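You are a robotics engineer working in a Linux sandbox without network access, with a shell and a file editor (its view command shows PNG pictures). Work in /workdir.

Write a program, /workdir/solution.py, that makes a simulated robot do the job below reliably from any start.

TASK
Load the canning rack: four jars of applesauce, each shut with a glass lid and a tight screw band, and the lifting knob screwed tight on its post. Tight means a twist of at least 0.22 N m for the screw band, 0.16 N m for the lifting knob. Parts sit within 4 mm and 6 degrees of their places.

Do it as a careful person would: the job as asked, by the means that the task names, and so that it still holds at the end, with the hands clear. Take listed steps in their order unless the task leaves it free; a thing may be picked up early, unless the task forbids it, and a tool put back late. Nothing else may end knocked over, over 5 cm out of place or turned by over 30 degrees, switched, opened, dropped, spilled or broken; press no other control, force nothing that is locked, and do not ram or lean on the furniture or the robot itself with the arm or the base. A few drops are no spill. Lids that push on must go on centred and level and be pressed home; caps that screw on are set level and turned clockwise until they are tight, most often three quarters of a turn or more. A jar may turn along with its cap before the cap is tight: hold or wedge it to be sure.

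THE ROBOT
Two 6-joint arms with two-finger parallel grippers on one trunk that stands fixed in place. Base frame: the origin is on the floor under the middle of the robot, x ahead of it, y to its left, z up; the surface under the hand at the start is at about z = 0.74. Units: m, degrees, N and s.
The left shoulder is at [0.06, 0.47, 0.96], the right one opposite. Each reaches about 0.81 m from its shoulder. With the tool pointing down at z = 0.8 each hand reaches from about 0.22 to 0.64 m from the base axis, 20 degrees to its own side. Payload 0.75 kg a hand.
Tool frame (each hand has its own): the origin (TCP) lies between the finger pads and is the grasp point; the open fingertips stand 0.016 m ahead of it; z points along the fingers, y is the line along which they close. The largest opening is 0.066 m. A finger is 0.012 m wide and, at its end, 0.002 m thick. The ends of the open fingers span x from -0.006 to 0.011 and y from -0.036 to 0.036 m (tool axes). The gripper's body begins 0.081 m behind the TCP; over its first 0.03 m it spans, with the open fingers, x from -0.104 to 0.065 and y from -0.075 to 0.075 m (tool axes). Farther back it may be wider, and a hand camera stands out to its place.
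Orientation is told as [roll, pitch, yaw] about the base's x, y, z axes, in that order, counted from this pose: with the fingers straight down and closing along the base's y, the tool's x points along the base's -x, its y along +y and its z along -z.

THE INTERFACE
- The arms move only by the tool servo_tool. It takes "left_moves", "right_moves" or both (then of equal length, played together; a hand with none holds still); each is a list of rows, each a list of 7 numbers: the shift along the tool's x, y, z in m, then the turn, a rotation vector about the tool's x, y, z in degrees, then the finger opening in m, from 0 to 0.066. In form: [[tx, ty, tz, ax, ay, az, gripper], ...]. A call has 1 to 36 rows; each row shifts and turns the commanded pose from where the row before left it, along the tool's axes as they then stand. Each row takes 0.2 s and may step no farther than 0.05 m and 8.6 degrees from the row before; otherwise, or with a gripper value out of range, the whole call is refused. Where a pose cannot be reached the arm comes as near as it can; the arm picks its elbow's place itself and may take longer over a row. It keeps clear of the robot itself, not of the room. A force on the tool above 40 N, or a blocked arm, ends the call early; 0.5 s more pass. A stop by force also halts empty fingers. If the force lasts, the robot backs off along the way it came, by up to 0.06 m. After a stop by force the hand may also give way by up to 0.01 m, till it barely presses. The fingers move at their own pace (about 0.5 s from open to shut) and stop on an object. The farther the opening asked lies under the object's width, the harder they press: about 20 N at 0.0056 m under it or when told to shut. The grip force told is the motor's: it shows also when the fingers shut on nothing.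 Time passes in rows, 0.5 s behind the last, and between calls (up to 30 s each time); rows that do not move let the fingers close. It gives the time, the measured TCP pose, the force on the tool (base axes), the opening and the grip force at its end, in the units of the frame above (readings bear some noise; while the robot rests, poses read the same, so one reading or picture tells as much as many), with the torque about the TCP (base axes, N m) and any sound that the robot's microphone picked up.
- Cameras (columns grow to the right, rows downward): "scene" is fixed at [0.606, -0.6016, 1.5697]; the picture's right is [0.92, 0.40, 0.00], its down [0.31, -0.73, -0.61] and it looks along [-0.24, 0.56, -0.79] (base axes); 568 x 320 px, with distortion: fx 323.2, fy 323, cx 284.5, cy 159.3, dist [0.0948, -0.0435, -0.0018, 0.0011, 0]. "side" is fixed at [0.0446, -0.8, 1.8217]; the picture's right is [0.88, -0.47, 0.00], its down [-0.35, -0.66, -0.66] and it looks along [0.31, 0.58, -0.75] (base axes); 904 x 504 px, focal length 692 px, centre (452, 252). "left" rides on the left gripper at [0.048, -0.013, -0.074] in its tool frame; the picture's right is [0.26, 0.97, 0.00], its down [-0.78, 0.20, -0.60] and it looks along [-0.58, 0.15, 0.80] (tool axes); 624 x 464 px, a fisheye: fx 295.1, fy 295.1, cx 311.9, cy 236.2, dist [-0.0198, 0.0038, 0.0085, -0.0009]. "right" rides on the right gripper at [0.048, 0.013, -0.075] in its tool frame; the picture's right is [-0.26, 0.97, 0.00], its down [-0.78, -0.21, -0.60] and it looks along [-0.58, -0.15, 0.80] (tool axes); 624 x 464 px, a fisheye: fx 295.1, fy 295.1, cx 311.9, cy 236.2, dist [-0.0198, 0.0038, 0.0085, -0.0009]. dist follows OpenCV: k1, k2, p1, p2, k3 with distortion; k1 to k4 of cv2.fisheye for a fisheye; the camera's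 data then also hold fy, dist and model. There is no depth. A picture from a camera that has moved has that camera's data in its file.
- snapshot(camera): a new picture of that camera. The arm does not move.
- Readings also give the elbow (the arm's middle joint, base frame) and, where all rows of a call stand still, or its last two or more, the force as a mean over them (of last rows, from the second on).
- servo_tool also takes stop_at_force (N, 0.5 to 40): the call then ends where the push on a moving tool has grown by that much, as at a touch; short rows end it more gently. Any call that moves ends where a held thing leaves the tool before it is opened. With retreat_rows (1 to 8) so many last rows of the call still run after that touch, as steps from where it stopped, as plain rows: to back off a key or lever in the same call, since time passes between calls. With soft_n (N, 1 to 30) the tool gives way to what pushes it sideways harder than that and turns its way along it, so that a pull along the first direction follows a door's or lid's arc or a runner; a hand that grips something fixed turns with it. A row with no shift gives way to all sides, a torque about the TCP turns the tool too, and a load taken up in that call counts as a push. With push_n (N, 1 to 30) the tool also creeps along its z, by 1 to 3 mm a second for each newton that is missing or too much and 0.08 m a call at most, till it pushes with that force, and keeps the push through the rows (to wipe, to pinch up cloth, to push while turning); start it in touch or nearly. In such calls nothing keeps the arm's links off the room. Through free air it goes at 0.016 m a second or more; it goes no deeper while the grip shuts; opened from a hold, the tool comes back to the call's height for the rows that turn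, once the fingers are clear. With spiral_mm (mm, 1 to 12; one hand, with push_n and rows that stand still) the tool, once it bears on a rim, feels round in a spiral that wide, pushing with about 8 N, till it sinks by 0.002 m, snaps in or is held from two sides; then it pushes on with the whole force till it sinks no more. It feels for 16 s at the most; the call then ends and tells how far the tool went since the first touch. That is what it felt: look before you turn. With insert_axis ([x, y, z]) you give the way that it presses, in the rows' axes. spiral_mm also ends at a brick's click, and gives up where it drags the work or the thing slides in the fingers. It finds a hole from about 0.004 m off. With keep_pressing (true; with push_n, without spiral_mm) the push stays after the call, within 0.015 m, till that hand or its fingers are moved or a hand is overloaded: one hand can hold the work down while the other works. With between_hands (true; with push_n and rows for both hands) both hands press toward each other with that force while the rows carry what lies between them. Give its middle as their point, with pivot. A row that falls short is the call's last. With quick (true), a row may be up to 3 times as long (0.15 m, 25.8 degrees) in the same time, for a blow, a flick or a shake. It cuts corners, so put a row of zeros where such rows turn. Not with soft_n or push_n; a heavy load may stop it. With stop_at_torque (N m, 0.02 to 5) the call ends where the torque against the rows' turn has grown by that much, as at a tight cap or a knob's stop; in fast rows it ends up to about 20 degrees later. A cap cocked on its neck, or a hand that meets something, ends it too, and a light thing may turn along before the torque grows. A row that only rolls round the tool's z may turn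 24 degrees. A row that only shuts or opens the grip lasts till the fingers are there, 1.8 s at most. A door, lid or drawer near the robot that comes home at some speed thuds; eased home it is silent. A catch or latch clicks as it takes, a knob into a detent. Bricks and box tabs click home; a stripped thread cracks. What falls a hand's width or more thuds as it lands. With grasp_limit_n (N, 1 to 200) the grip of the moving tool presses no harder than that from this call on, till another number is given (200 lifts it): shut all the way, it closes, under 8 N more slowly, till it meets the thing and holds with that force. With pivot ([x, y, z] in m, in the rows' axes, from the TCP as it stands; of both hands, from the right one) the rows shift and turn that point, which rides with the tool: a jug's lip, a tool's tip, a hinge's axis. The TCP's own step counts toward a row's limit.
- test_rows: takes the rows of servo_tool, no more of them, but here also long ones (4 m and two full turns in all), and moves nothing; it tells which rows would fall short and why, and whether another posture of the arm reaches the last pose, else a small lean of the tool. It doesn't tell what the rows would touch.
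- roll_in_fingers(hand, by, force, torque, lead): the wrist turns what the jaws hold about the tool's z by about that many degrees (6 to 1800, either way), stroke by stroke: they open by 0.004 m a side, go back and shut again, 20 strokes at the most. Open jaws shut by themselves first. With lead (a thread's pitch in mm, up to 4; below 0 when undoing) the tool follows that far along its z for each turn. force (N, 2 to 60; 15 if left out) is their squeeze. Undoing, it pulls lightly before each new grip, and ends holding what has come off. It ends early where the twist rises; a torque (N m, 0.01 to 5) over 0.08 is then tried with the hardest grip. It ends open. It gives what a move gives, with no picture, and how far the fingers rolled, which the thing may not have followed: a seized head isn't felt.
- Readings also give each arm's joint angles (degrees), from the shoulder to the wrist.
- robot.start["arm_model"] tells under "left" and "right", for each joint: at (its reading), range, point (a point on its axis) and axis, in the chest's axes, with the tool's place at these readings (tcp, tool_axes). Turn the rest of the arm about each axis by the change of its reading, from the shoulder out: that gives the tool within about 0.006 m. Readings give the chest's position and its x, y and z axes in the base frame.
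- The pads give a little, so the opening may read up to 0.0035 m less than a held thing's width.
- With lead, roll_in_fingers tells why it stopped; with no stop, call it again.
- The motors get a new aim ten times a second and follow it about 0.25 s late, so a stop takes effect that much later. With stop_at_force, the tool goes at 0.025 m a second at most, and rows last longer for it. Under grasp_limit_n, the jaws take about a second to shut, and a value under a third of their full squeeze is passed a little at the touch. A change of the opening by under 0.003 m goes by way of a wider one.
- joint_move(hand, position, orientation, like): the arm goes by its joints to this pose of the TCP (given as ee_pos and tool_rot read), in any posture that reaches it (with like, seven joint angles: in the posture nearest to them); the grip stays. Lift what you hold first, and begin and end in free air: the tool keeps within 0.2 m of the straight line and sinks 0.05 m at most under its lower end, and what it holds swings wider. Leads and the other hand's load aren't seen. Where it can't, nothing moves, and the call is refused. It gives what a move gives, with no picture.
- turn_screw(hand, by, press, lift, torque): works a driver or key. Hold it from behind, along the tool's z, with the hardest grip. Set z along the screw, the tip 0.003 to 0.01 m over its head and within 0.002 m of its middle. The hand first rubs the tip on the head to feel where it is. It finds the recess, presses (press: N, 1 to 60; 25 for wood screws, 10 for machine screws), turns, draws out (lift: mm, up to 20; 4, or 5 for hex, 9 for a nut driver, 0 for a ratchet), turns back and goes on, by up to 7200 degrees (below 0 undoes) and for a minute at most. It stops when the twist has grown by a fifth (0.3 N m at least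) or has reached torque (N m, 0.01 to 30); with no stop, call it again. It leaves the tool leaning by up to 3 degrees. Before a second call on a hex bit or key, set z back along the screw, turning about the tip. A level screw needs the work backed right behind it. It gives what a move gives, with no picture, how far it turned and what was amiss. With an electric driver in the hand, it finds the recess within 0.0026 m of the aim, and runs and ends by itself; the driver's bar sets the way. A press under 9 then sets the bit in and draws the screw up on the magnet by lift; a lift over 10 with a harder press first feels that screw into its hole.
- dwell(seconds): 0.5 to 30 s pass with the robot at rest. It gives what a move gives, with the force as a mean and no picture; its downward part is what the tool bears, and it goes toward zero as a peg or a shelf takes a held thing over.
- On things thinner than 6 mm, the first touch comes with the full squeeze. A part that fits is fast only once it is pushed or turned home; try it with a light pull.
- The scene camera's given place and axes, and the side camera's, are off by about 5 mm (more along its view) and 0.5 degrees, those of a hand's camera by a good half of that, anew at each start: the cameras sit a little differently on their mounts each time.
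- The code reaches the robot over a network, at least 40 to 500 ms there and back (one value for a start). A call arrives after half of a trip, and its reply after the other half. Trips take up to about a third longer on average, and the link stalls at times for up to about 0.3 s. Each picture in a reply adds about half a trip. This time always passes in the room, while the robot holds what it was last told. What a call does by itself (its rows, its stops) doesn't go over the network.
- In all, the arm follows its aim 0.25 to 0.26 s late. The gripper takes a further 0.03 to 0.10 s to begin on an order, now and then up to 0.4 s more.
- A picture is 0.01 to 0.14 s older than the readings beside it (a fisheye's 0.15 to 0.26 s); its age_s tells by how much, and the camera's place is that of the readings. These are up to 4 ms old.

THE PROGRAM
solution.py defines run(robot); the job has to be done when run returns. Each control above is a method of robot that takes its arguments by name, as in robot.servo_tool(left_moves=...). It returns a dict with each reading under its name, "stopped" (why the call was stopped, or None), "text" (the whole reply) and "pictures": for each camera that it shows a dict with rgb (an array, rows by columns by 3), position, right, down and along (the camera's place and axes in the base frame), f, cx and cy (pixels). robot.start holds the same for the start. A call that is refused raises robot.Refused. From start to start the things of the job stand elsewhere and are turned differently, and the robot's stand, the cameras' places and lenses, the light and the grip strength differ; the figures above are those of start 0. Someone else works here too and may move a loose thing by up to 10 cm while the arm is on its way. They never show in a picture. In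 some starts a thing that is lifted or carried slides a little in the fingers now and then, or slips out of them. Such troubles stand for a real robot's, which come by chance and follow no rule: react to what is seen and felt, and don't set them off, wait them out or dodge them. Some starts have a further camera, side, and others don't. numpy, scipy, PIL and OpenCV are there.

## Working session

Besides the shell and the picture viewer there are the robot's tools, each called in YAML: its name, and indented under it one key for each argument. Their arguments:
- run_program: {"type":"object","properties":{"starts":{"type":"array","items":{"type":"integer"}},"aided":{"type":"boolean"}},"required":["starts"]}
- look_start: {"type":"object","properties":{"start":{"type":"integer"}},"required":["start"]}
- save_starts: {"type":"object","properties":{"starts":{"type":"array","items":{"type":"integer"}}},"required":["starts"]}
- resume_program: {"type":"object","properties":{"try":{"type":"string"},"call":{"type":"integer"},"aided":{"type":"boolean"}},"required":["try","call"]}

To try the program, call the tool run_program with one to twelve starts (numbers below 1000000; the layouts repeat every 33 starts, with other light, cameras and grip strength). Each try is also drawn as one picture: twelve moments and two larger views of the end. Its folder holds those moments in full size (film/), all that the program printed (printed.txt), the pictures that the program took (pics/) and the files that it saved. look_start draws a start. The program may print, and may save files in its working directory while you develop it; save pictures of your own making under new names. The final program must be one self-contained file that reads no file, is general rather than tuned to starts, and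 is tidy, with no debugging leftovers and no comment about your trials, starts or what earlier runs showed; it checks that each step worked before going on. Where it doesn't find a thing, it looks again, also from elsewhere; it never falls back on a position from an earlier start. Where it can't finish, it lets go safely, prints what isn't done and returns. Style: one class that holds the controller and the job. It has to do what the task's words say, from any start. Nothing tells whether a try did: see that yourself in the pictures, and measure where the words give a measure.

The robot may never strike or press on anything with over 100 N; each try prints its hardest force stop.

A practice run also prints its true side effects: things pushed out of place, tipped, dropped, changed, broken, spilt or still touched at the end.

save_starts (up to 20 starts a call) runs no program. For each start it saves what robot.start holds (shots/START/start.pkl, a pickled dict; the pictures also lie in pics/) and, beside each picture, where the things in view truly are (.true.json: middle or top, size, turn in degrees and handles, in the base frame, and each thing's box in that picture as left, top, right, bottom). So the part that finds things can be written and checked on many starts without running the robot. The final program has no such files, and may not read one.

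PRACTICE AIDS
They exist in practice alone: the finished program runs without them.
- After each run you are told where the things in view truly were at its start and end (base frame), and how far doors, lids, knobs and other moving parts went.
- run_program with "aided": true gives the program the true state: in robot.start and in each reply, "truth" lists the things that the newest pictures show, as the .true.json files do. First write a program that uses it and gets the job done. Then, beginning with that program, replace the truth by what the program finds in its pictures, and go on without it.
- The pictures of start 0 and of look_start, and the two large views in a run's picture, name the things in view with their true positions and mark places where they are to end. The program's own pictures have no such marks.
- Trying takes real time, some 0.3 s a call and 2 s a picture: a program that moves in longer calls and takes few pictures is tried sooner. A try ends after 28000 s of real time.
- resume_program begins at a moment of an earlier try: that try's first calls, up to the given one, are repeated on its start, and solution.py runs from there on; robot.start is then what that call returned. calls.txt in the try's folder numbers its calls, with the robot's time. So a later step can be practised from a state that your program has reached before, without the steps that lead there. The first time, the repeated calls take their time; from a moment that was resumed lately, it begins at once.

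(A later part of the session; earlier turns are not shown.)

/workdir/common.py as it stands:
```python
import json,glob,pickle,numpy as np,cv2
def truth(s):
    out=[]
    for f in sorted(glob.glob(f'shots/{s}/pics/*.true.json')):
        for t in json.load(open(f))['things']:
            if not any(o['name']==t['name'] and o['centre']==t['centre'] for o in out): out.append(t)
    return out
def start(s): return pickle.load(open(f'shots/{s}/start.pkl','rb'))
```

run_program:
  starts: [0,1]
  aided: true

```text
start 0: the program ran to its end; ended at 83 s after 112 calls; force stops 0; side effects: none; picture: runs/005_start0/film.png
truly, at the start (base frame, m): canning rack middle [0.555, -0.006, 0.798], turned -89.0 degrees; preserving jar middle [0.496, 0.164, 0.774], turned 93.0 degrees; glass lid middle [0.356, -0.13, 0.754], turned 86.0 degrees; preserving jar middle [0.48, 0.255, 0.774], turned -150.0 degrees; glass lid middle [0.361, -0.336, 0.746], turned 152.0 degrees; preserving jar middle [0.593, 0.189, 0.774], turned -144.0 degrees; glass lid middle [0.531, -0.169, 0.754], turned -123.0 degrees; preserving jar middle [0.369, 0.179, 0.774], turned -113.0 degrees; glass lid middle [0.625, -0.167, 0.754], turned 90.0 degrees; screw band middle [0.323, -0.257, 0.75], turned -94.0 degrees; screw band middle [0.44, -0.27, 0.75], turned 87.0 degrees; screw band middle [0.529, -0.271, 0.75], turned -31.0 degrees; screw band middle [0.616, -0.288, 0.75], turned -93.0 degrees; lifting knob middle [0.367, -0.038, 0.757], turned 3.0 degrees; lid board middle [0.508, -0.167, 0.744], turned 90.0 degrees; gear head middle [0.448, -0.385, 0.766], turned -90.0 degrees
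truly, at the end (base frame, m): canning rack middle [0.555, -0.006, 0.798], turned -89.0 degrees; preserving jar middle [0.496, 0.164, 0.774], turned 93.0 degrees; glass lid middle [0.356, -0.13, 0.754], turned 86.0 degrees; preserving jar middle [0.48, 0.255, 0.774], turned -150.0 degrees; glass lid middle [0.361, -0.336, 0.746], turned 152.0 degrees; preserving jar middle [0.593, 0.189, 0.774], turned -144.0 degrees; glass lid middle [0.531, -0.169, 0.754], turned -123.0 degrees; preserving jar middle [0.368, 0.179, 0.774], turned -113.0 degrees; glass lid middle [0.625, -0.167, 0.754], turned 90.0 degrees; screw band middle [0.323, -0.257, 0.75], turned -94.0 degrees; screw band middle [0.44, -0.27, 0.75], turned 87.0 degrees; screw band middle [0.529, -0.271, 0.75], turned -31.0 degrees; screw band middle [0.616, -0.288, 0.75], turned -93.0 degrees; lifting knob middle [0.366, -0.048, 0.757], turned 9.0 degrees; gear head middle [0.448, -0.385, 0.766], turned -90.0 degrees; mashing paddle middle [0.406, -0.468, 0.757], turned 110.0 degrees
 [0, 0, 0] it found no way there; nothing moved
refused rack [np.float64(0.615), np.float64(-0.006), 0.91] [0, 0, 0] it found no way there; nothing moved
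refused rack [np.float64(0.555), np.float64(0.054), 0.91] [0, 0, 0] it found no way there; nothing moved
refused rack [np.float64(0.555), np.float64(-0.066), 0.91] [0, 0, 0] it found no way there; nothing moved
refused rack [np.float64(0.555), np.float64(-0.006), 0.91] [0, 0, -45] it found no way there; nothing moved
refused rack [np.float64(0.555), np.float64(-0.006), 0.91] [0, 0, -90] it found no way there; nothing moved
refused rack [np.float64(0.555), np.float64(-0.006), 0.91] [0, 0, -135] it found no way there; nothing moved
refused rack [np.float64(0.555), np.float64(-0.006), 0.91] [0, 0, 45] it found no way there; nothing moved
refused rack [np.float64(0.555), np.float64(-0.006), 0.91] [0, 0, 80] it found no way there; nothing moved
18 rack left [ 0.475 -0.006  0.89 ] [0, -25, 0] [0.474, -0.0034, 0.8806] [0.7, -24.0, -0.5] [55.0, 55.4, 0.0, 38.2, -20.6, 73.6, 58.2]
19 rack left [ 0.445 -0.006  0.85 ] [0, -30, 0] [0.4417, 0.0014, 0.8168] [3.1, -28.0, -1.3] [58.9, 52.8, 0.0, 56.9, -29.2, 60.7, 70.7]
refused rack [np.float64(0.555), np.float64(-0.006), 0.91] [0, 0, 0] it found no way there; nothing moved
20 jar left [0.496 0.164 0.92 ] [0, 0, 0] [0.4939, 0.1641, 0.8928] [1.6, 2.1, -0.2] [35.2, 41.8, 0.0, 58.1, 0.0, 82.8, 34.9]
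21 jar left [0.496 0.164 0.85 ] [0, 0, 0] [0.4939, 0.1638, 0.8464] [0.4, 0.5, -0.3] [35.2, 42.9, 0.0, 65.1, 0.0, 72.6, 34.9]
22 jar left [0.48  0.255 0.92 ] [0, 0, 0] [0.479, 0.2547, 0.8984] [1.1, 2.0, -0.2] [27.2, 28.4, 0.0, 80.5, 0.0, 73.4, 27.0]
23 jar left [0.48  0.255 0.85 ] [0, 0, 0] [0.4784, 0.2548, 0.848] [0.2, 0.3, -0.2] [27.2, 31.0, 0.0, 86.5, 0.0, 62.9, 26.9]
refused jar [np.float64(0.593), np.float64(0.189), 0.92] [0, 0, 0] it found no way there; nothing moved
refused jar [np.float64(0.593), np.float64(0.189), 0.85] [0, 0, 0] it found no way there; nothing moved
24 jar left [0.369 0.179 0.92 ] [0, 0, 0] [0.3691, 0.1805, 0.9027] [1.3, 1.5, -0.1] [43.1, 19.5, 0.0, 94.3, 0.1, 68.3, 42.9]
25 jar left [0.369 0.179 0.85 ] [0, 0, 0] [0.3688, 0.1791, 0.849] [0.1, 0.3, -0.2] [43.2, 23.3, 0.0, 99.6, 0.2, 57.4, 42.9]
26 jar left [0.309 0.179 0.85 ] [0, -30, 0] [0.3078, 0.1836, 0.8366] [2.3, -28.7, -0.8] [62.6, 14.2, 0.0, 124.3, -45.2, 38.5, 97.7]
27 jar left [0.299 0.179 0.81 ] [0, -40, 0] [0.2997, 0.1792, 0.8094] [-0.4, -39.6, 0.6] [68.8, 20.0, 0.0, 129.4, -71.9, 38.6, 131.0]

start 1: the program ran to its end; ended at 76 s after 110 calls; force stops 0; side effects: none; picture: runs/005_start1/film.png
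truly, at the start (base frame, m): canning rack middle [0.534, -0.001, 0.798], turned -90.0 degrees; preserving jar middle [0.525, 0.194, 0.774], turned 85.0 degrees; glass lid middle [0.355, -0.405, 0.746], turned -174.0 degrees; preserving jar middle [0.368, -0.01, 0.774], turned 177.0 degrees; glass lid middle [0.333, -0.218, 0.754], turned -96.0 degrees; preserving jar middle [0.437, 0.19, 0.774], turned -146.0 degrees; glass lid middle [0.501, -0.212, 0.754], turned 82.0 degrees; preserving jar middle [0.681, 0.195, 0.774], turned -171.0 degrees; glass lid middle [0.568, -0.212, 0.754], turned -111.0 degrees; screw band middle [0.345, -0.315, 0.75], turned 112.0 degrees; screw band middle [0.45, -0.357, 0.75], turned 31.0 degrees; screw band middle [0.668, -0.357, 0.75], turned 165.0 degrees; screw band middle [0.562, -0.323, 0.75], turned 160.0 degrees; lifting knob middle [0.349, 0.069, 0.757], turned 164.0 degrees; lid board middle [0.463, -0.207, 0.744], turned 82.0 degrees; gear head middle [0.448, -0.435, 0.766], turned -90.0 degrees
truly, at the end (base frame, m): canning rack middle [0.534, -0.001, 0.798], turned -90.0 degrees; preserving jar middle [0.525, 0.194, 0.774], turned 85.0 degrees; glass lid middle [0.355, -0.405, 0.746], turned -174.0 degrees; preserving jar middle [0.31, 0.041, 0.774], turned 116.0 degrees; glass lid middle [0.333, -0.218, 0.754], turned -96.0 degrees; preserving jar middle [0.437, 0.19, 0.774], turned -146.0 degrees; glass lid middle [0.501, -0.212, 0.754], turned 82.0 degrees; preserving jar middle [0.681, 0.195, 0.774], turned -171.0 degrees; glass lid middle [0.568, -0.212, 0.754], turned -111.0 degrees; screw band middle [0.345, -0.315, 0.75], turned 112.0 degrees; screw band middle [0.45, -0.357, 0.75], turned 31.0 degrees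; screw band middle [0.668, -0.357, 0.75], turned 165.0 degrees; screw band middle [0.562, -0.323, 0.75], turned 160.0 degrees; lifting knob middle [0.377, 0.117, 0.756], turned -179.0 degrees; gear head middle [0.448, -0.435, 0.766], turned -90.0 degrees; mashing paddle middle [0.405, -0.518, 0.757], turned 110.0 degrees
way there; nothing moved
refused rack [np.float64(0.5940000000000001), np.float64(-0.001), 0.91] [0, 0, 0] it found no way there; nothing moved
refused rack [np.float64(0.534), np.float64(0.059), 0.91] [0, 0, 0] it found no way there; nothing moved
refused rack [np.float64(0.534), np.float64(-0.061), 0.91] [0, 0, 0] it found no way there; nothing moved
refused rack [np.float64(0.534), np.float64(-0.001), 0.91] [0, 0, -45] it found no way there; nothing moved
refused rack [np.float64(0.534), np.float64(-0.001), 0.91] [0, 0, -90] it found no way there; nothing moved
refused rack [np.float64(0.534), np.float64(-0.001), 0.91] [0, 0, -135] it found no way there; nothing moved
refused rack [np.float64(0.534), np.float64(-0.001), 0.91] [0, 0, 45] it found no way there; nothing moved
refused rack [np.float64(0.534), np.float64(-0.001), 0.91] [0, 0, 80] it found no way there; nothing moved
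17 rack left [ 0.454 -0.001  0.89 ] [0, -25, 0] [0.4522, 0.0033, 0.8811] [1.1, -24.0, -0.6] [56.5, 49.5, 0.0, 49.3, -21.7, 69.6, 61.7]
18 rack left [ 0.424 -0.001  0.85 ] [0, -30, 0] [0.421, 0.0061, 0.8191] [2.9, -28.1, -1.3] [60.5, 49.1, 0.0, 63.7, -30.2, 58.4, 74.0]
refused rack [np.float64(0.534), np.float64(-0.001), 0.91] [0, 0, 0] it found no way there; nothing moved
19 jar left [0.525 0.194 0.92 ] [0, 0, 0] [0.5212, 0.1961, 0.8903] [2.0, 2.7, -0.1] [30.9, 44.0, 0.0, 54.6, -0.3, 84.8, 30.7]
20 jar left [0.525 0.194 0.85 ] [0, 0, 0] [0.5237, 0.1948, 0.8469] [0.6, 0.4, -0.2] [30.8, 44.8, 0.0, 61.6, -0.3, 74.3, 30.7]
21 jar left [ 0.368 -0.01   0.92 ] [0, 0, 0] [0.3682, -0.0081, 0.9124] [0.9, 0.4, -0.2] [57.3, 51.9, 0.0, 35.5, -0.1, 93.7, 57.0]
22 jar left [ 0.368 -0.01   0.85 ] [0, 0, 0] [0.3679, -0.0075, 0.8441] [0.9, 0.4, -0.2] [57.2, 53.0, 0.0, 46.3, -0.1, 81.6, 57.0]
23 jar left [0.437 0.19  0.92 ] [0, 0, 0] [0.4339, 0.1907, 0.8989] [1.8, 2.1, -0.1] [36.8, 28.0, 0.0, 81.2, -0.1, 73.6, 36.6]
24 jar left [0.437 0.19  0.85 ] [0, 0, 0] [0.4358, 0.1898, 0.848] [0.4, 0.3, -0.1] [36.8, 30.8, 0.0, 86.8, -0.1, 62.9, 36.6]
refused jar [np.float64(0.681), np.float64(0.195), 0.92] [0, 0, 0] it found no way there; nothing moved
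refused jar [np.float64(0.681), np.float64(0.195), 0.85] [0, 0, 0] it found no way there; nothing moved
25 jar left [0.621 0.195 0.85 ] [0, -30, 0] [0.6166, 0.197, 0.8407] [0.7, -28.8, -0.4] [30.8, 45.9, 0.0, 65.6, -20.8, 45.4, 42.1]
26 jar left [0.611 0.195 0.81 ] [0, -40, 0] [0.6091, 0.1978, 0.8006] [0.6, -39.2, 0.0] [33.0, 46.0, 0.0, 78.5, -45.9, 29.4, 68.7]
```

```bash
cd /workdir; ls runs
```

```text
002_start1
004_start0
005_start0
005_start1
```

```bash
cd /workdir
grep -v refused runs/005_start0/printed.txt | cut -c1-170 | head -20; python3 -c "
import cv2,numpy as np,pickle
T,M,L=pickle.load(open('runs/005_start0/log.pkl','rb'))
idx=[1,2,18,19,13,17]
ims=[]
for i in idx:
    im=L[i]['pic']['rgb'][:,:,::-1].copy(); cv2.putText(im,str(i),(5,20),0,0.7,(0,255,255),2); ims.append(im)
cv2.imwrite('v/a.png',np.vstack([np.hstack(ims[:3]),np.hstack(ims[3:])]))
"
```

```text
0 park left [0.3  0.35 0.98] [0, 0, 0] [0.3002, 0.3489, 0.9736] [0.7, 1.3, -0.2] [26.8, -13.3, 0.0, 121.3, 0.0, 73.5, 26.6]
1 rack right [ 0.475 -0.006  0.89 ] [0, -25, 0] [0.474, -0.0096, 0.881] [-1.1, -24.1, 0.4] [54.4, 51.9, 0.0, 44.8, -21.2, 70.8, 59.0]
2 rack right [ 0.445 -0.006  0.85 ] [0, -30, 0] [0.442, -0.0131, 0.8181] [-3.0, -28.1, 1.2] [58.3, 50.3, 0.0, 61.6, -29.8, 58.3, 71.4]
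3 band right [ 0.323 -0.257  0.9  ] [0, 0, 0] [0.3218, -0.2568, 0.889] [-1.4, 1.1, 0.1] [39.4, 6.3, 0.0, 116.7, -0.4, 58.8, 39.4]
4 band right [ 0.44 -0.27  0.9 ] [0, 0, 0] [0.4364, -0.2706, 0.8951] [-0.3, 0.6, 0.1] [27.9, 19.6, 0.0, 95.6, 0.0, 65.4, 27.7]
5 band right [ 0.529 -0.271  0.9  ] [0, 0, 0] [0.5256, -0.2716, 0.894] [-0.3, 0.7, 0.1] [23.1, 34.7, 0.0, 70.6, 0.1, 75.5, 22.9]
6 band right [ 0.616 -0.288  0.9  ] [0, 0, 0] [0.6136, -0.2874, 0.8918] [-0.2, 0.9, 0.0] [18.2, 58.7, 0.0, 26.1, 0.1, 96.1, 18.2]
7 band right [ 0.323 -0.257  0.81 ] [0, 0, 0] [0.3197, -0.2614, 0.7984] [-1.3, 1.7, 0.1] [38.7, 17.7, 0.0, 122.3, 0.1, 42.1, 38.5]
8 lid right [ 0.356 -0.13   0.87 ] [0, 0, 0] [0.3548, -0.1338, 0.865] [-0.4, 0.5, 0.1] [48.7, 25.7, 0.0, 92.0, 0.1, 62.9, 48.5]
9 lid right [ 0.356 -0.13   0.8  ] [0, 0, 0] [0.3566, -0.1314, 0.7987] [-0.1, 0.2, 0.1] [48.7, 32.7, 0.0, 94.5, 0.1, 53.0, 48.5]
10 lid right [ 0.361 -0.336  0.87 ] [0, 0, 0] [0.3576, -0.3365, 0.8594] [-0.7, 1.9, 0.1] [24.1, 8.0, 0.0, 121.2, 0.1, 52.8, 23.9]
11 lid right [ 0.361 -0.336  0.8  ] [0, 0, 0] [0.3608, -0.3353, 0.8002] [0.0, 0.1, 0.1] [24.0, 16.0, 0.0, 124.7, 0.1, 39.5, 23.7]
12 lid right [ 0.531 -0.169  0.87 ] [0, 0, 0] [0.5288, -0.1724, 0.8625] [-0.4, 0.8, 0.1] [32.3, 48.2, 0.0, 52.0, 0.2, 80.7, 32.2]
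13 lid right [ 0.531 -0.169  0.8  ] [0, 0, 0] [0.5306, -0.1711, 0.797] [-0.2, 0.5, 0.1] [32.4, 52.9, 0.0, 55.9, 0.2, 71.8, 32.2]
14 knob right [ 0.367 -0.038  0.87 ] [0, 0, 0] [0.3661, -0.042, 0.8435] [-2.0, 1.6, 0.1] [54.4, 43.6, 0.0, 64.6, 0.1, 74.5, 54.2]
15 knob right [ 0.367 -0.038  0.81 ] [0, 0, 0] [0.3673, -0.0402, 0.8073] [-0.3, 0.3, 0.1] [54.4, 45.4, 0.0, 68.4, 0.1, 66.6, 54.2]
16 knob right [ 0.337 -0.038  0.8  ] [0, -30, 0] [0.3352, -0.0468, 0.7765] [-3.0, -28.8, 1.1] [67.5, 40.8, 0.0, 90.2, -39.1, 46.9, 93.9]
17 park right [ 0.3  -0.35  0.98] [0, 0, 0] [0.301, -0.3488, 0.9728] [-0.9, 1.2, 0.0] [26.8, -13.2, 0.0, 121.2, -0.2, 73.4, 26.8]
18 rack left [ 0.475 -0.006  0.89 ] [0, -25, 0] [0.474, -0.0034, 0.8806] [0.7, -24.0, -0.5] [55.0, 55.4, 0.0, 38.2, -20.6, 73.6, 58.2]
19 rack left [ 0.445 -0.006  0.85 ] [0, -30, 0] [0.4417, 0.0014, 0.8168] [3.1, -28.0, -1.3] [58.9, 52.8, 0.0, 56.9, -29.2, 60.7, 70.7]
```

View /workdir/v/a.png

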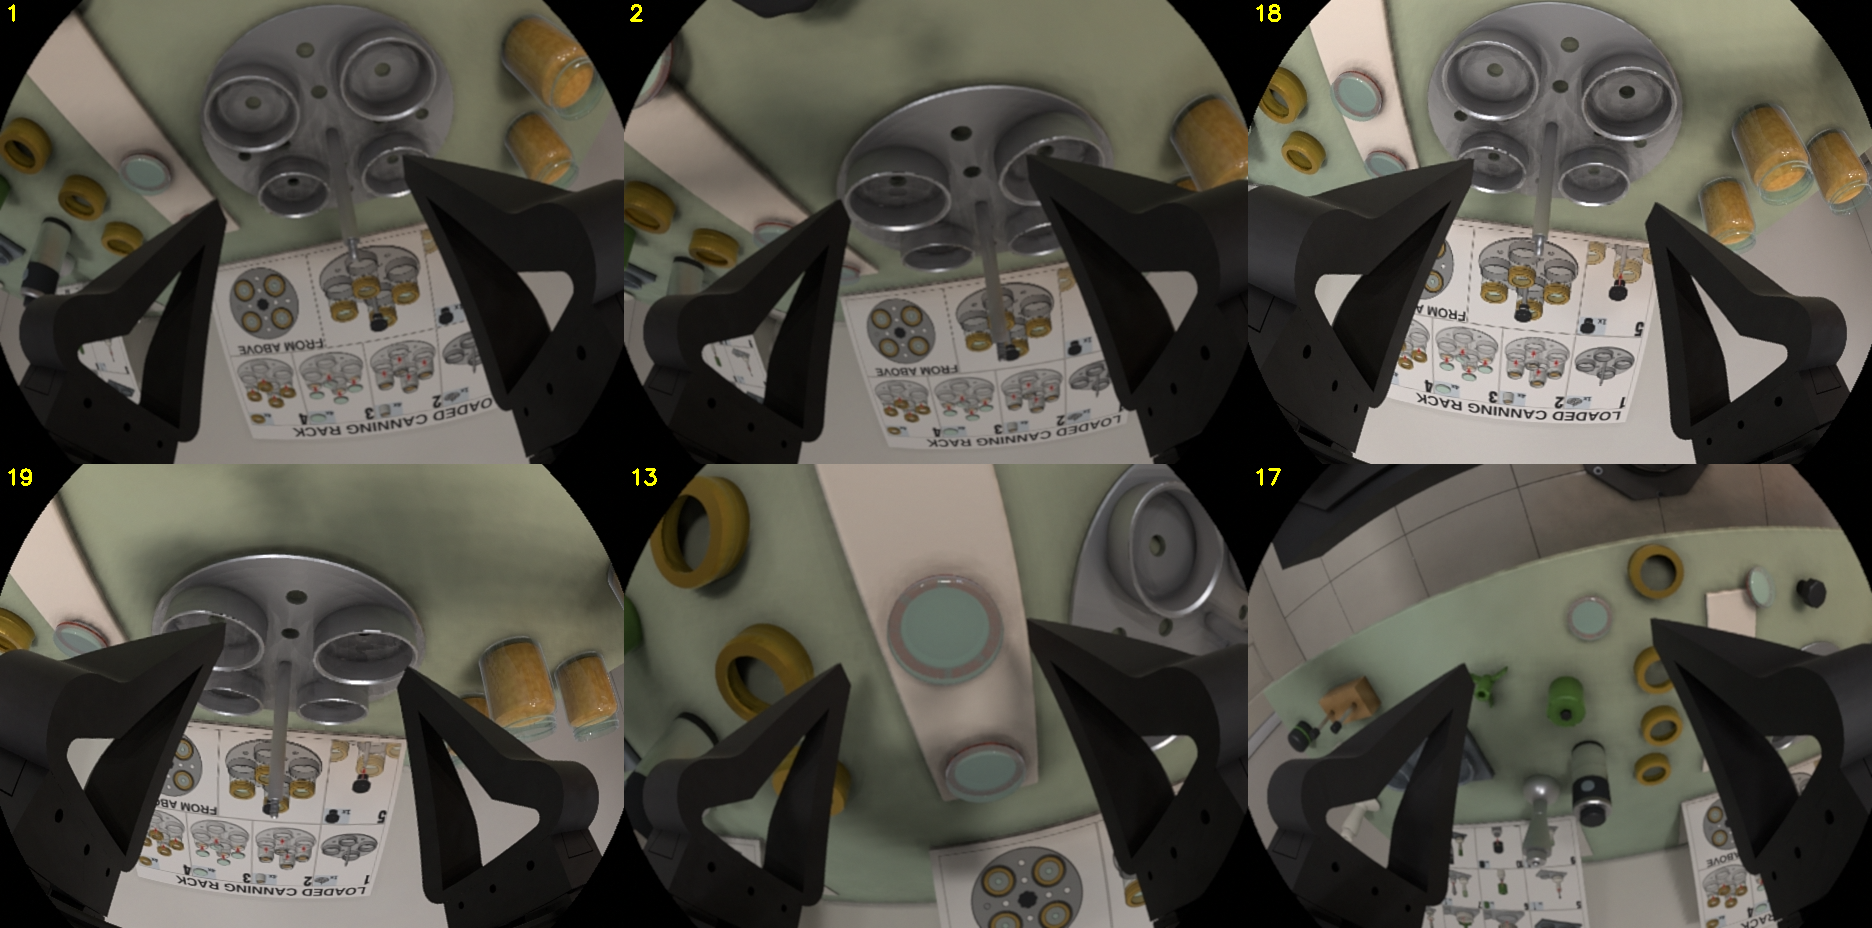

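View /workdir/runs/005_start1/film.png

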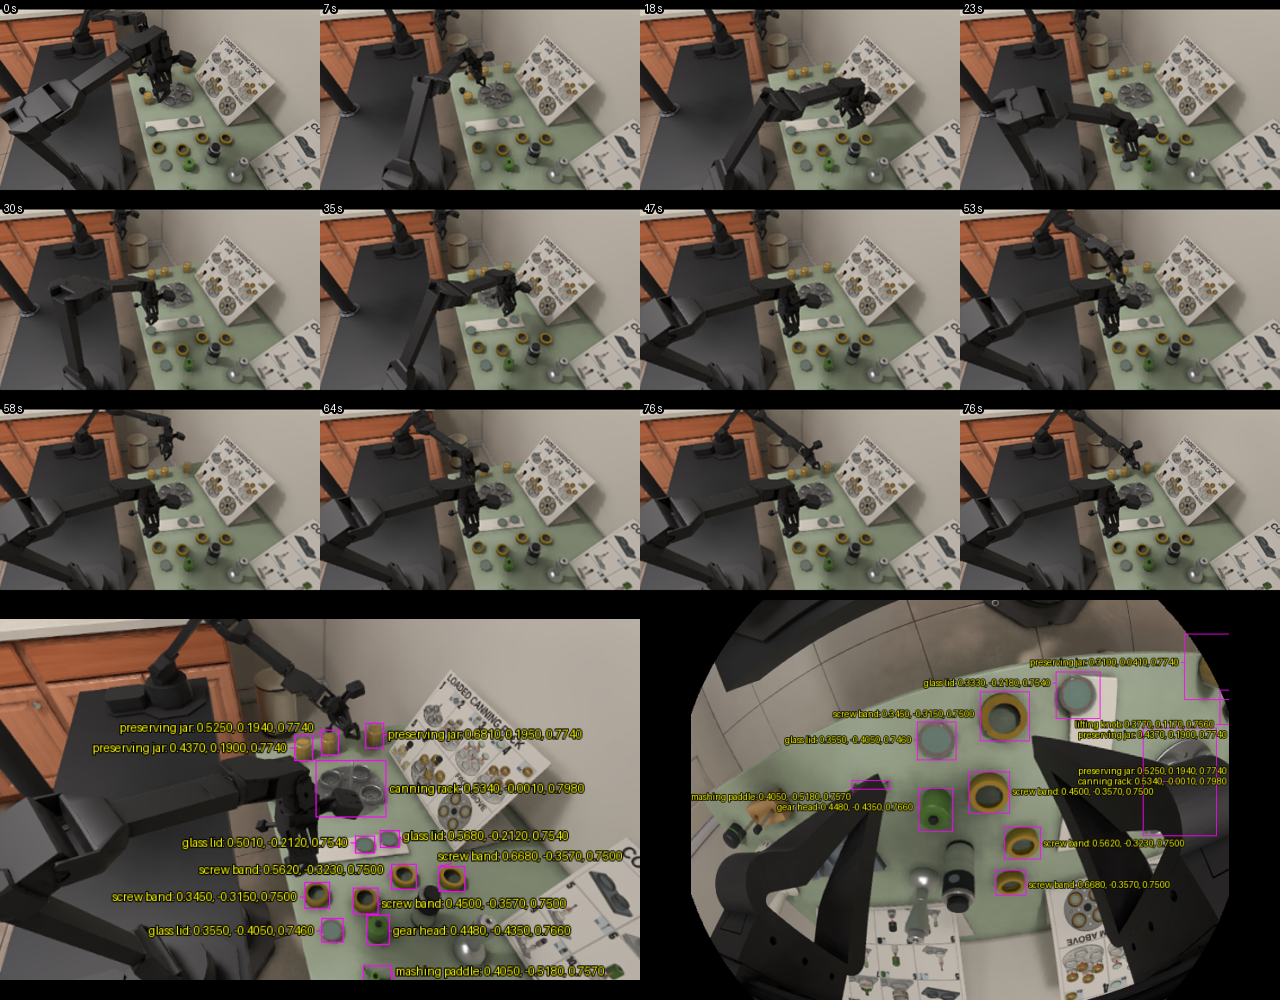

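```bash
cd /workdir; python3 -c "
import cv2,numpy as np,pickle
T,M,L=pickle.load(open('runs/005_start0/log.pkl','rb'))
def crop(i,x,y,w=200,k=3):
    im=L[i]['pic']['rgb'][:,:,::-1]; im=cv2.resize(im[y:y+w,x:x+w],None,fx=k,fy=k,interpolation=cv2.INTER_CUBIC); im=np.clip(im*1.4,0,255).astype(np.uint8); cv2.putText(im,str(i),(5,20),0,0.7,(0,255,255),2); return im
ims=[crop(27,210,80),crop(25,210,60),crop(9,210,60),crop(15,210,60),crop(16,210,90),crop(7,210,50)]
cv2.imwrite('v/a.png',np.vstack([np.hstack(ims[:3]),np.hstack(ims[3:])]))
"
```

```text
(no output)
```

View /workdir/v/a.png

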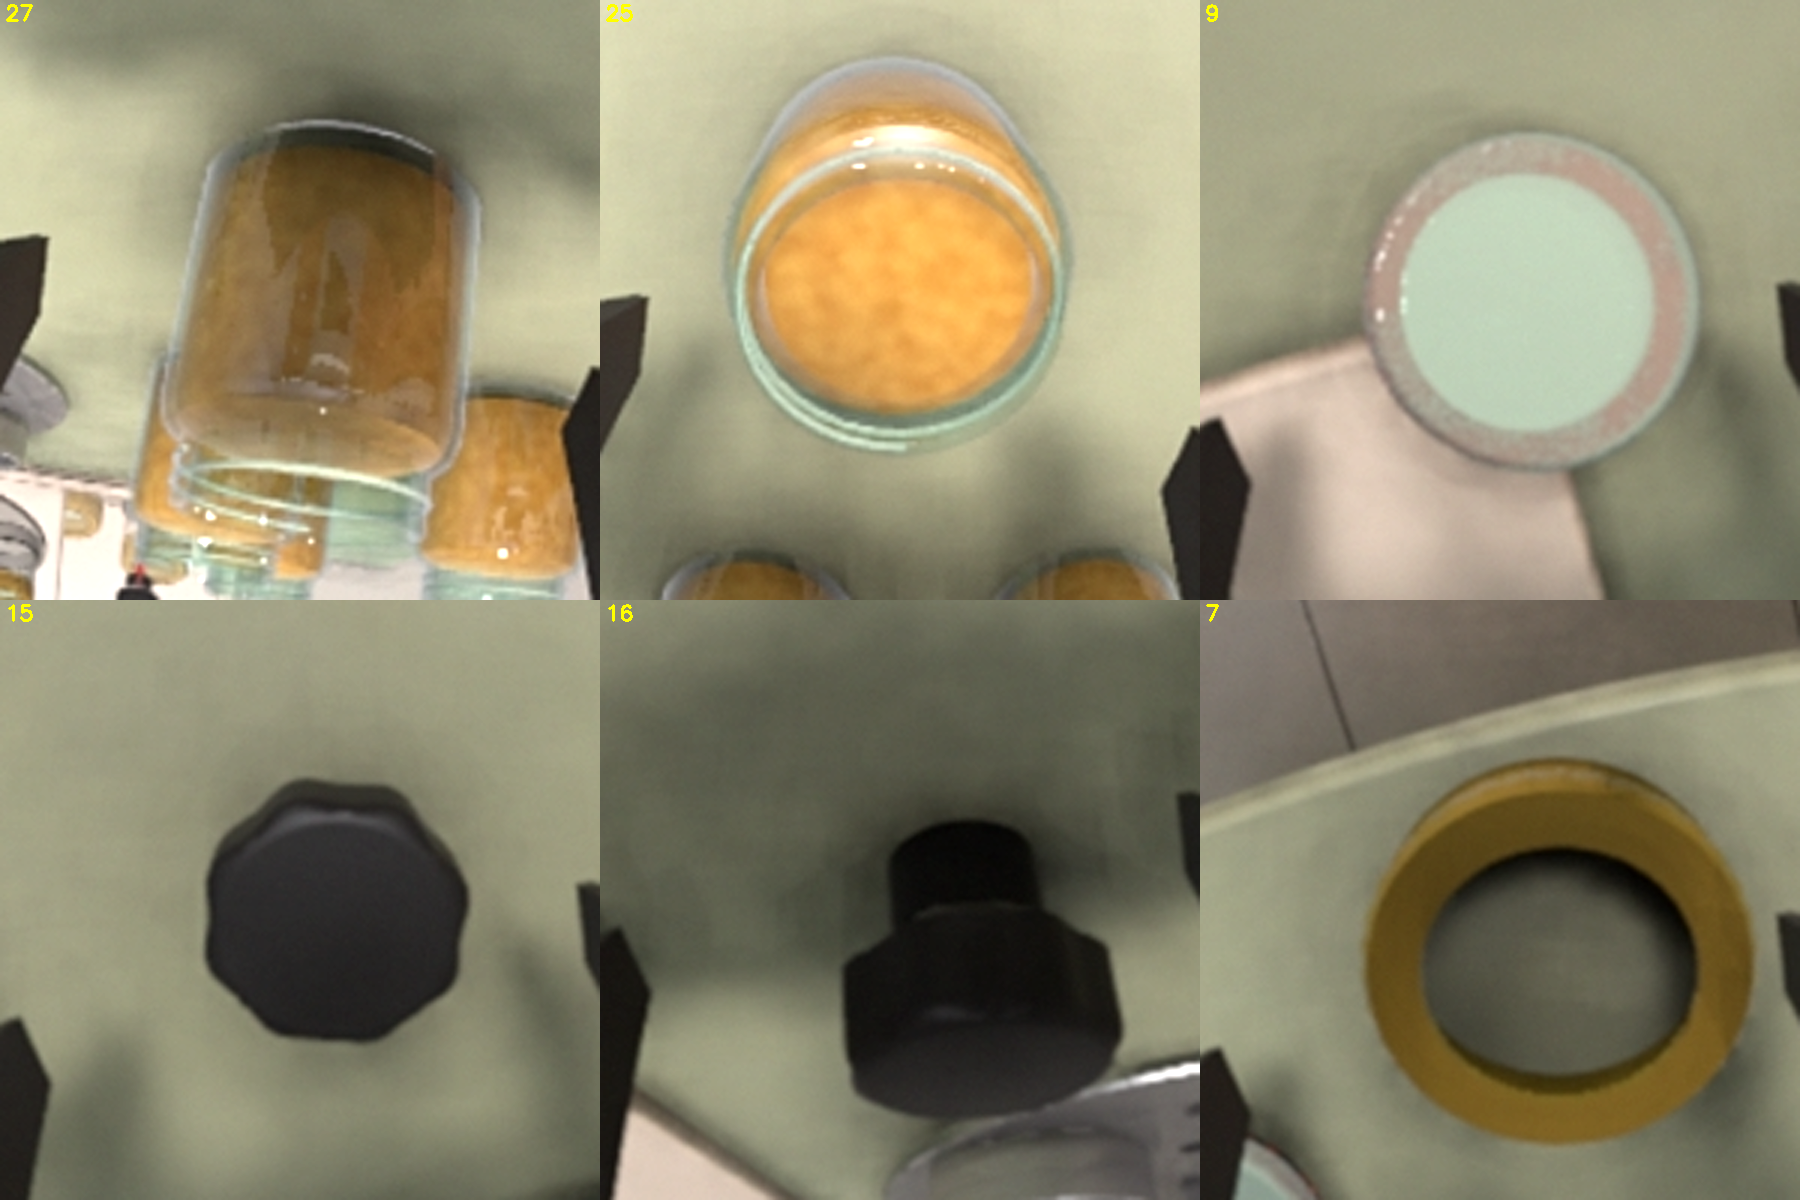

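```bash
cd /workdir; cat > geo.py <<'E'
import numpy as np, cv2
from scipy.spatial.transform import Rotation as Rot
from scipy.optimize import least_squares
from scipy.ndimage import map_coordinates
R0=np.diag([-1.,1,-1])
def rv(v): return Rot.from_rotvec(v).as_matrix()
def campose(pic):
    R=np.array([pic['right'],pic['down'],pic['along']],float).T
    u,_,vt=np.linalg.svd(R); return np.array(pic['position'],float),u@vt
def proj_c(pic,X):
    x,y,z=X[...,0],X[...,1],X[...,2]
    if pic.get('model')=='fisheye':
        r=np.hypot(x,y)+1e-12; th=np.arctan2(r,z); k=pic['dist']; t2=th*th
        s=th*(1+t2*(k[0]+t2*(k[1]+t2*(k[2]+t2*k[3]))))/r
        a,b=x*s,y*s
    else:
        a,b=x/z,y/z
        if 'dist' in pic:
            k1,k2,p1,p2,k3=pic['dist']; r2=a*a+b*b; s=1+r2*(k1+r2*(k2+r2*k3))
            a,b=a*s+2*p1*a*b+p2*(r2+2*a*a), b*s+p1*(r2+2*b*b)+2*p2*a*b
    return np.stack([pic['f']*a+pic['cx'],pic.get('fy',pic['f'])*b+pic['cy']],-1)
def proj(pic,P,pose=None):
    c,R=pose if pose is not None else campose(pic)
    return proj_c(pic,(np.asarray(P)-c)@R)
def ray_c(pic,uv):
    uv=np.asarray(uv,float); a=(uv[...,0]-pic['cx'])/pic['f']; b=(uv[...,1]-pic['cy'])/pic.get('fy',pic['f'])
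    d=np.hypot(a,b)+1e-12; th=d.copy(); k=pic['dist']
    for _ in range(8):
        t2=th*th; th=d/(1+t2*(k[0]+t2*(k[1]+t2*(k[2]+t2*k[3]))))
    return np.stack([a/d*np.sin(th),b/d*np.sin(th),np.cos(th)],-1)
def circle(c,r,n=90):
    a=np.linspace(0,2*np.pi,n,endpoint=False); return np.array(c)+r*np.stack([np.cos(a),np.sin(a),0*a],-1)
def draw(im,uv,k,col,off=(0,0)):
    for p in uv: cv2.circle(im,(int(round((p[0]-off[0]+.5)*k-.5)),int(round((p[1]-off[1]+.5)*k-.5))),1,col,-1)
E
python3 -c "
from geo import *
from common import *
import itertools
# true camera pose from label boxes in start pictures
for s in list(range(0,12)):
  d=start(s)
  for h in ('left','right'):
    pic=d['pictures'][h]; T=json.load(open(f'shots/{s}/pics/000_{h}.true.json'))['things']
    T=[t for t in T if t['tilt']==0 and t['name'] in('preserving jar','glass lid','screw band','lifting knob','canning rack') and t['box'][0]>5 and t['box'][1]>5 and t['box'][2]<615]
    c,R=campose(pic)
    def res(x):
        o=[]
        for t in T:
            C=np.array(list(itertools.product([-.5,.5],repeat=3)))*t['size']@rv([0,0,np.radians(t['yaw'])]).T+t['centre']
            uv=proj(pic,C,(c+x[:3],rv(x[3:])@R)); o+=list(np.r_[uv.min(0),uv.max(0)]-t['box'])
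        return np.array(o)
    r=least_squares(res,np.zeros(6),loss='soft_l1')
    print(s,h,len(T),np.round(r.x[:3]*1000,1),np.round(np.degrees(r.x[3:]),2),np.round(np.median(abs(r.fun)),2),np.round(np.median(abs(res(np.zeros(6)))),1))
"
```

```text
Traceback (most recent call last):
  File "<string>", line 10, in <module>
    T=[t for t in T if t['tilt']==0 and t['name'] in('preserving jar','glass lid','screw band','lifting knob','canning rack') and t['box'][0]>5 and t['box'][1]>5 and t['box'][2]<615]
                                                                                                                                  ~^^^^^^^
KeyError: 'box'
```

```bash
cd /workdir; cat > ov.py <<'E'
from geo import *
import pickle,sys
def overlay(pic,T,pose=None,k=2):
    im=cv2.resize(pic['rgb'][:,:,::-1],None,fx=k,fy=k,interpolation=cv2.INTER_CUBIC)
    for t in T:
        c=t['centre']; n=t['name']; z0,z1=t['foot_top_z']
        if t['tilt']: continue
        cs={'screw band':[(z1,.0285),(z0,.0285)],'glass lid':[(z1,.024)],'preserving jar':[(z0,.028),(z1,.024)],'lifting knob':[(z1,.018)],'canning rack':[(z0+.003,.104),(z1,.003)]}.get(n,[])
        for z,r in cs: draw(im,proj(pic,circle([c[0],c[1],z],r,40),pose),k,(0,0,255))
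    return im
if __name__=='__main__':
    T,M,L=pickle.load(open('runs/005_start0/log.pkl','rb'))
    ims=[overlay(L[i]['pic'],T,k=1) for i in (1,18,3,6,17,20)]
    cv2.imwrite('v/a.png',np.vstack([np.hstack(ims[:3]),np.hstack(ims[3:])]))
E
python3 ov.py
```

```text
(no output)
```

View /workdir/v/a.png

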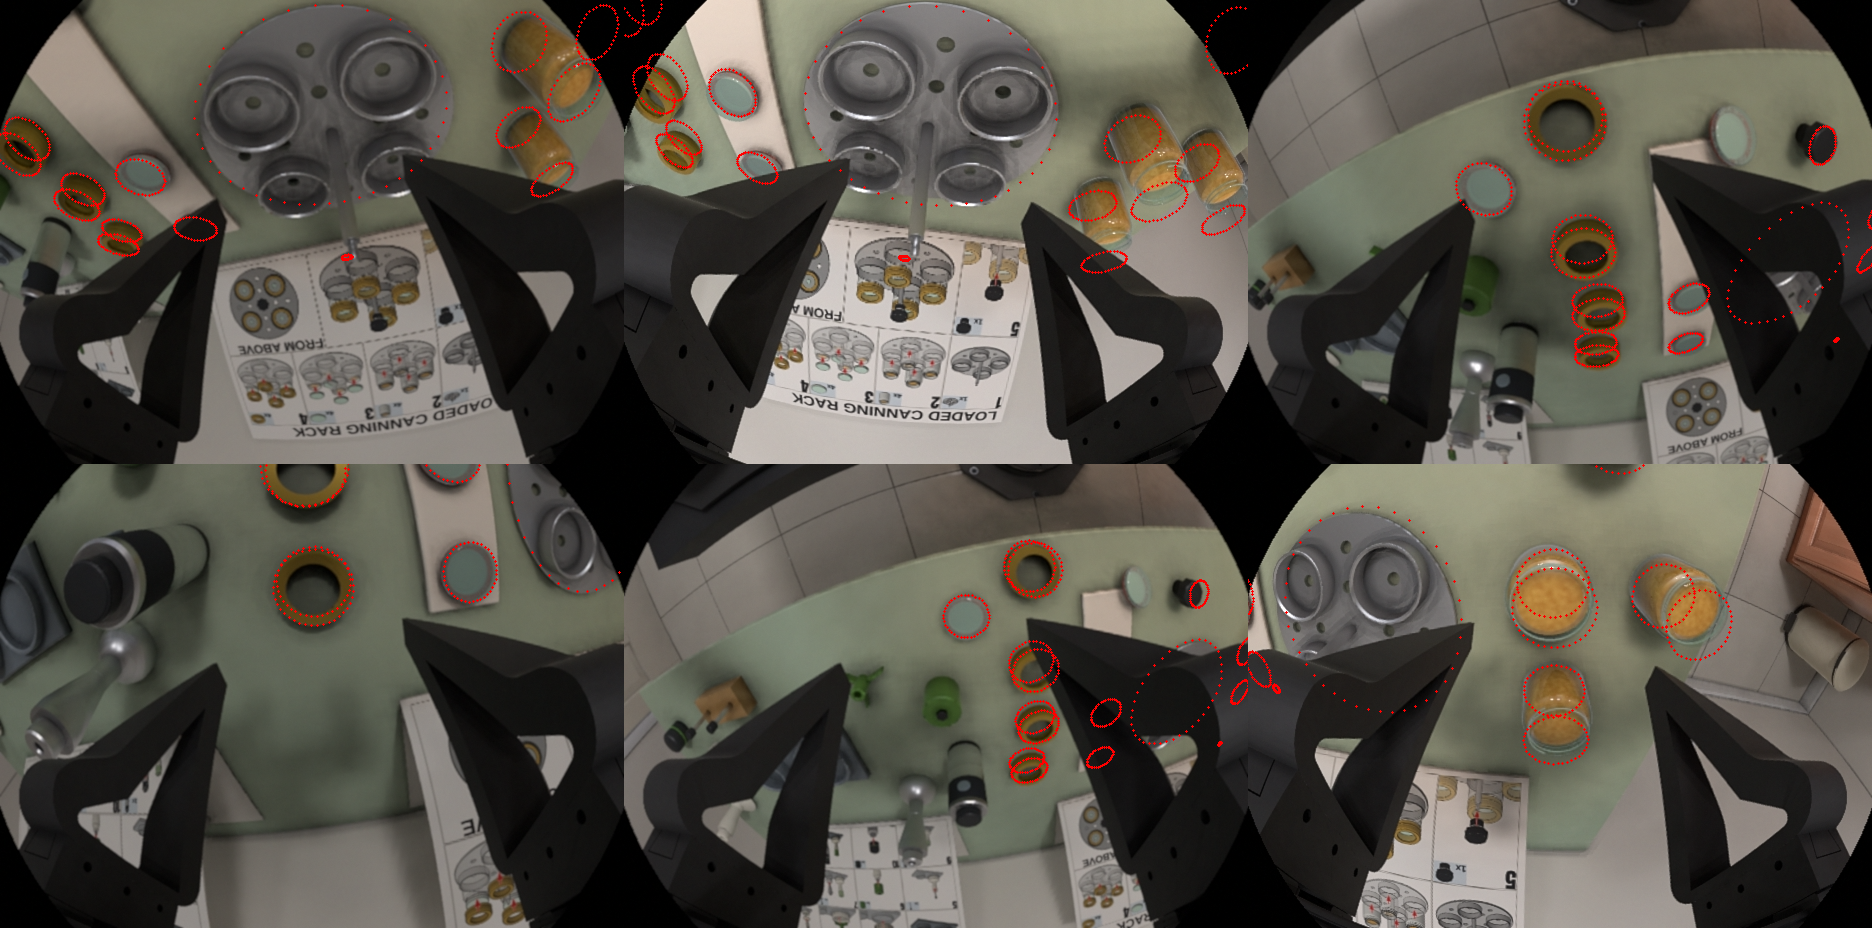

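```bash
cd /workdir
cat > solution.py <<'E'
import numpy as np, pickle, time, os
from scipy.spatial.transform import Rotation as Rot
R0=np.diag([-1.,1,-1])
def run(robot):
    log=[]; rng=np.random.default_rng(0)
    for h,p0,o in (('right',[0.40,-0.09,0.88],[0,0,0]),('left',[0.36,0.25,0.88],[0,0,0]),('left',[0.50,0.03,0.90],[0,-35,-45])):
        if o[1]: robot.joint_move(hand='right',position=[0.3,-0.35,0.98],orientation=[0,0,0])
        r=robot.joint_move(hand=h,position=p0,orientation=o)
        p=np.array(p0,float); R=Rot.from_euler('xyz',o,degrees=True).as_matrix()@R0
        def rec(tag,r): log.append(dict(h=h,tag=tag,p=p.copy(),R=R.copy(),r={k:v for k,v in r.items() if k not in('truth','text')}))
        rec('jm',r)
        for i in range(3): rec('dwell',robot.dwell(seconds=1))
        def mv(d,n=1,tag='mv',hold=0):
            nonlocal p
            d=np.array(d,float); t=R.T@d/n
            r=robot.servo_tool(**{h+'_moves':[[*map(float,t),0,0,0,0.066]]*n+[[0,0,0,0,0,0,0.066]]*hold}); p=p+d; rec(tag,r)
        for i in range(3): mv([0,0,0],tag='zero')
        for ax,st in ((2,0.004),(0,0.002),(1,0.002)):
            e=np.eye(3)[ax]
            for s in [1]*10+[-1]*10+[0]*2: mv(e*st*s,tag=f'ax{ax}')
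            for i in range(2): rec('dwell',robot.dwell(seconds=3))
        for k in range(2):
            mv([0,0,0.05],3,'up'); mv([0,0,0],tag='zero'); mv([0,0,0],tag='zero',hold=10); mv([0,0,-0.05],3,'down'); mv([0,0,0],tag='zero'); mv([0,0,0],tag='zero',hold=10)
    pickle.dump((robot.start['arm_model'],log),open('log.pkl','wb'))
E
```

```text
(no output)
```

run_program:
  starts: [13]

```text
start 13: the program ran to its end; ended at 300 s after 274 calls; force stops 0; side effects: none; picture: runs/006_start13/film.png
truly, at the start (base frame, m): canning rack middle [0.451, -0.038, 0.798], turned -90.0 degrees; preserving jar middle [0.373, 0.125, 0.774], turned 121.0 degrees; glass lid middle [0.297, -0.118, 0.746], turned -88.0 degrees; preserving jar middle [0.341, 0.215, 0.774], turned -175.0 degrees; glass lid middle [0.31, -0.248, 0.754], turned 8.0 degrees; preserving jar middle [0.511, 0.125, 0.774], turned -167.0 degrees; glass lid middle [0.687, -0.297, 0.746], turned -142.0 degrees; preserving jar middle [0.517, 0.221, 0.774], turned -39.0 degrees; glass lid middle [0.524, -0.24, 0.754], turned -28.0 degrees; screw band middle [0.319, -0.358, 0.75], turned -82.0 degrees; screw band middle [0.401, -0.341, 0.75], turned -2.0 degrees; screw band middle [0.485, -0.343, 0.75], turned 0.0 degrees; screw band middle [0.593, -0.325, 0.75], turned 85.0 degrees; lifting knob middle [0.288, 0.05, 0.757], turned 157.0 degrees; lid board middle [0.437, -0.232, 0.744], turned 89.0 degrees; motor unit middle [0.508, -0.43, 0.8], turned -90.0 degrees
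truly, at the end (base frame, m): canning rack middle [0.451, -0.038, 0.798], turned -90.0 degrees; preserving jar middle [0.373, 0.125, 0.774], turned 121.0 degrees; glass lid middle [0.297, -0.118, 0.746], turned -88.0 degrees; preserving jar middle [0.341, 0.215, 0.774], turned -175.0 degrees; glass lid middle [0.31, -0.248, 0.754], turned 8.0 degrees; preserving jar middle [0.511, 0.125, 0.774], turned -167.0 degrees; glass lid middle [0.687, -0.297, 0.746], turned -142.0 degrees; preserving jar middle [0.517, 0.221, 0.774], turned -39.0 degrees; glass lid middle [0.524, -0.24, 0.754], turned -28.0 degrees; screw band middle [0.319, -0.358, 0.75], turned -82.0 degrees; screw band middle [0.401, -0.341, 0.75], turned -2.0 degrees; screw band middle [0.485, -0.343, 0.75], turned 0.0 degrees; screw band middle [0.593, -0.325, 0.75], turned 85.0 degrees; lifting knob middle [0.288, 0.05, 0.757], turned 157.0 degrees; gear head middle [0.398, -0.435, 0.766], turned -90.0 degrees; leaflet middle [0.775, -0.01, 0.873], turned -90.0 degrees
```

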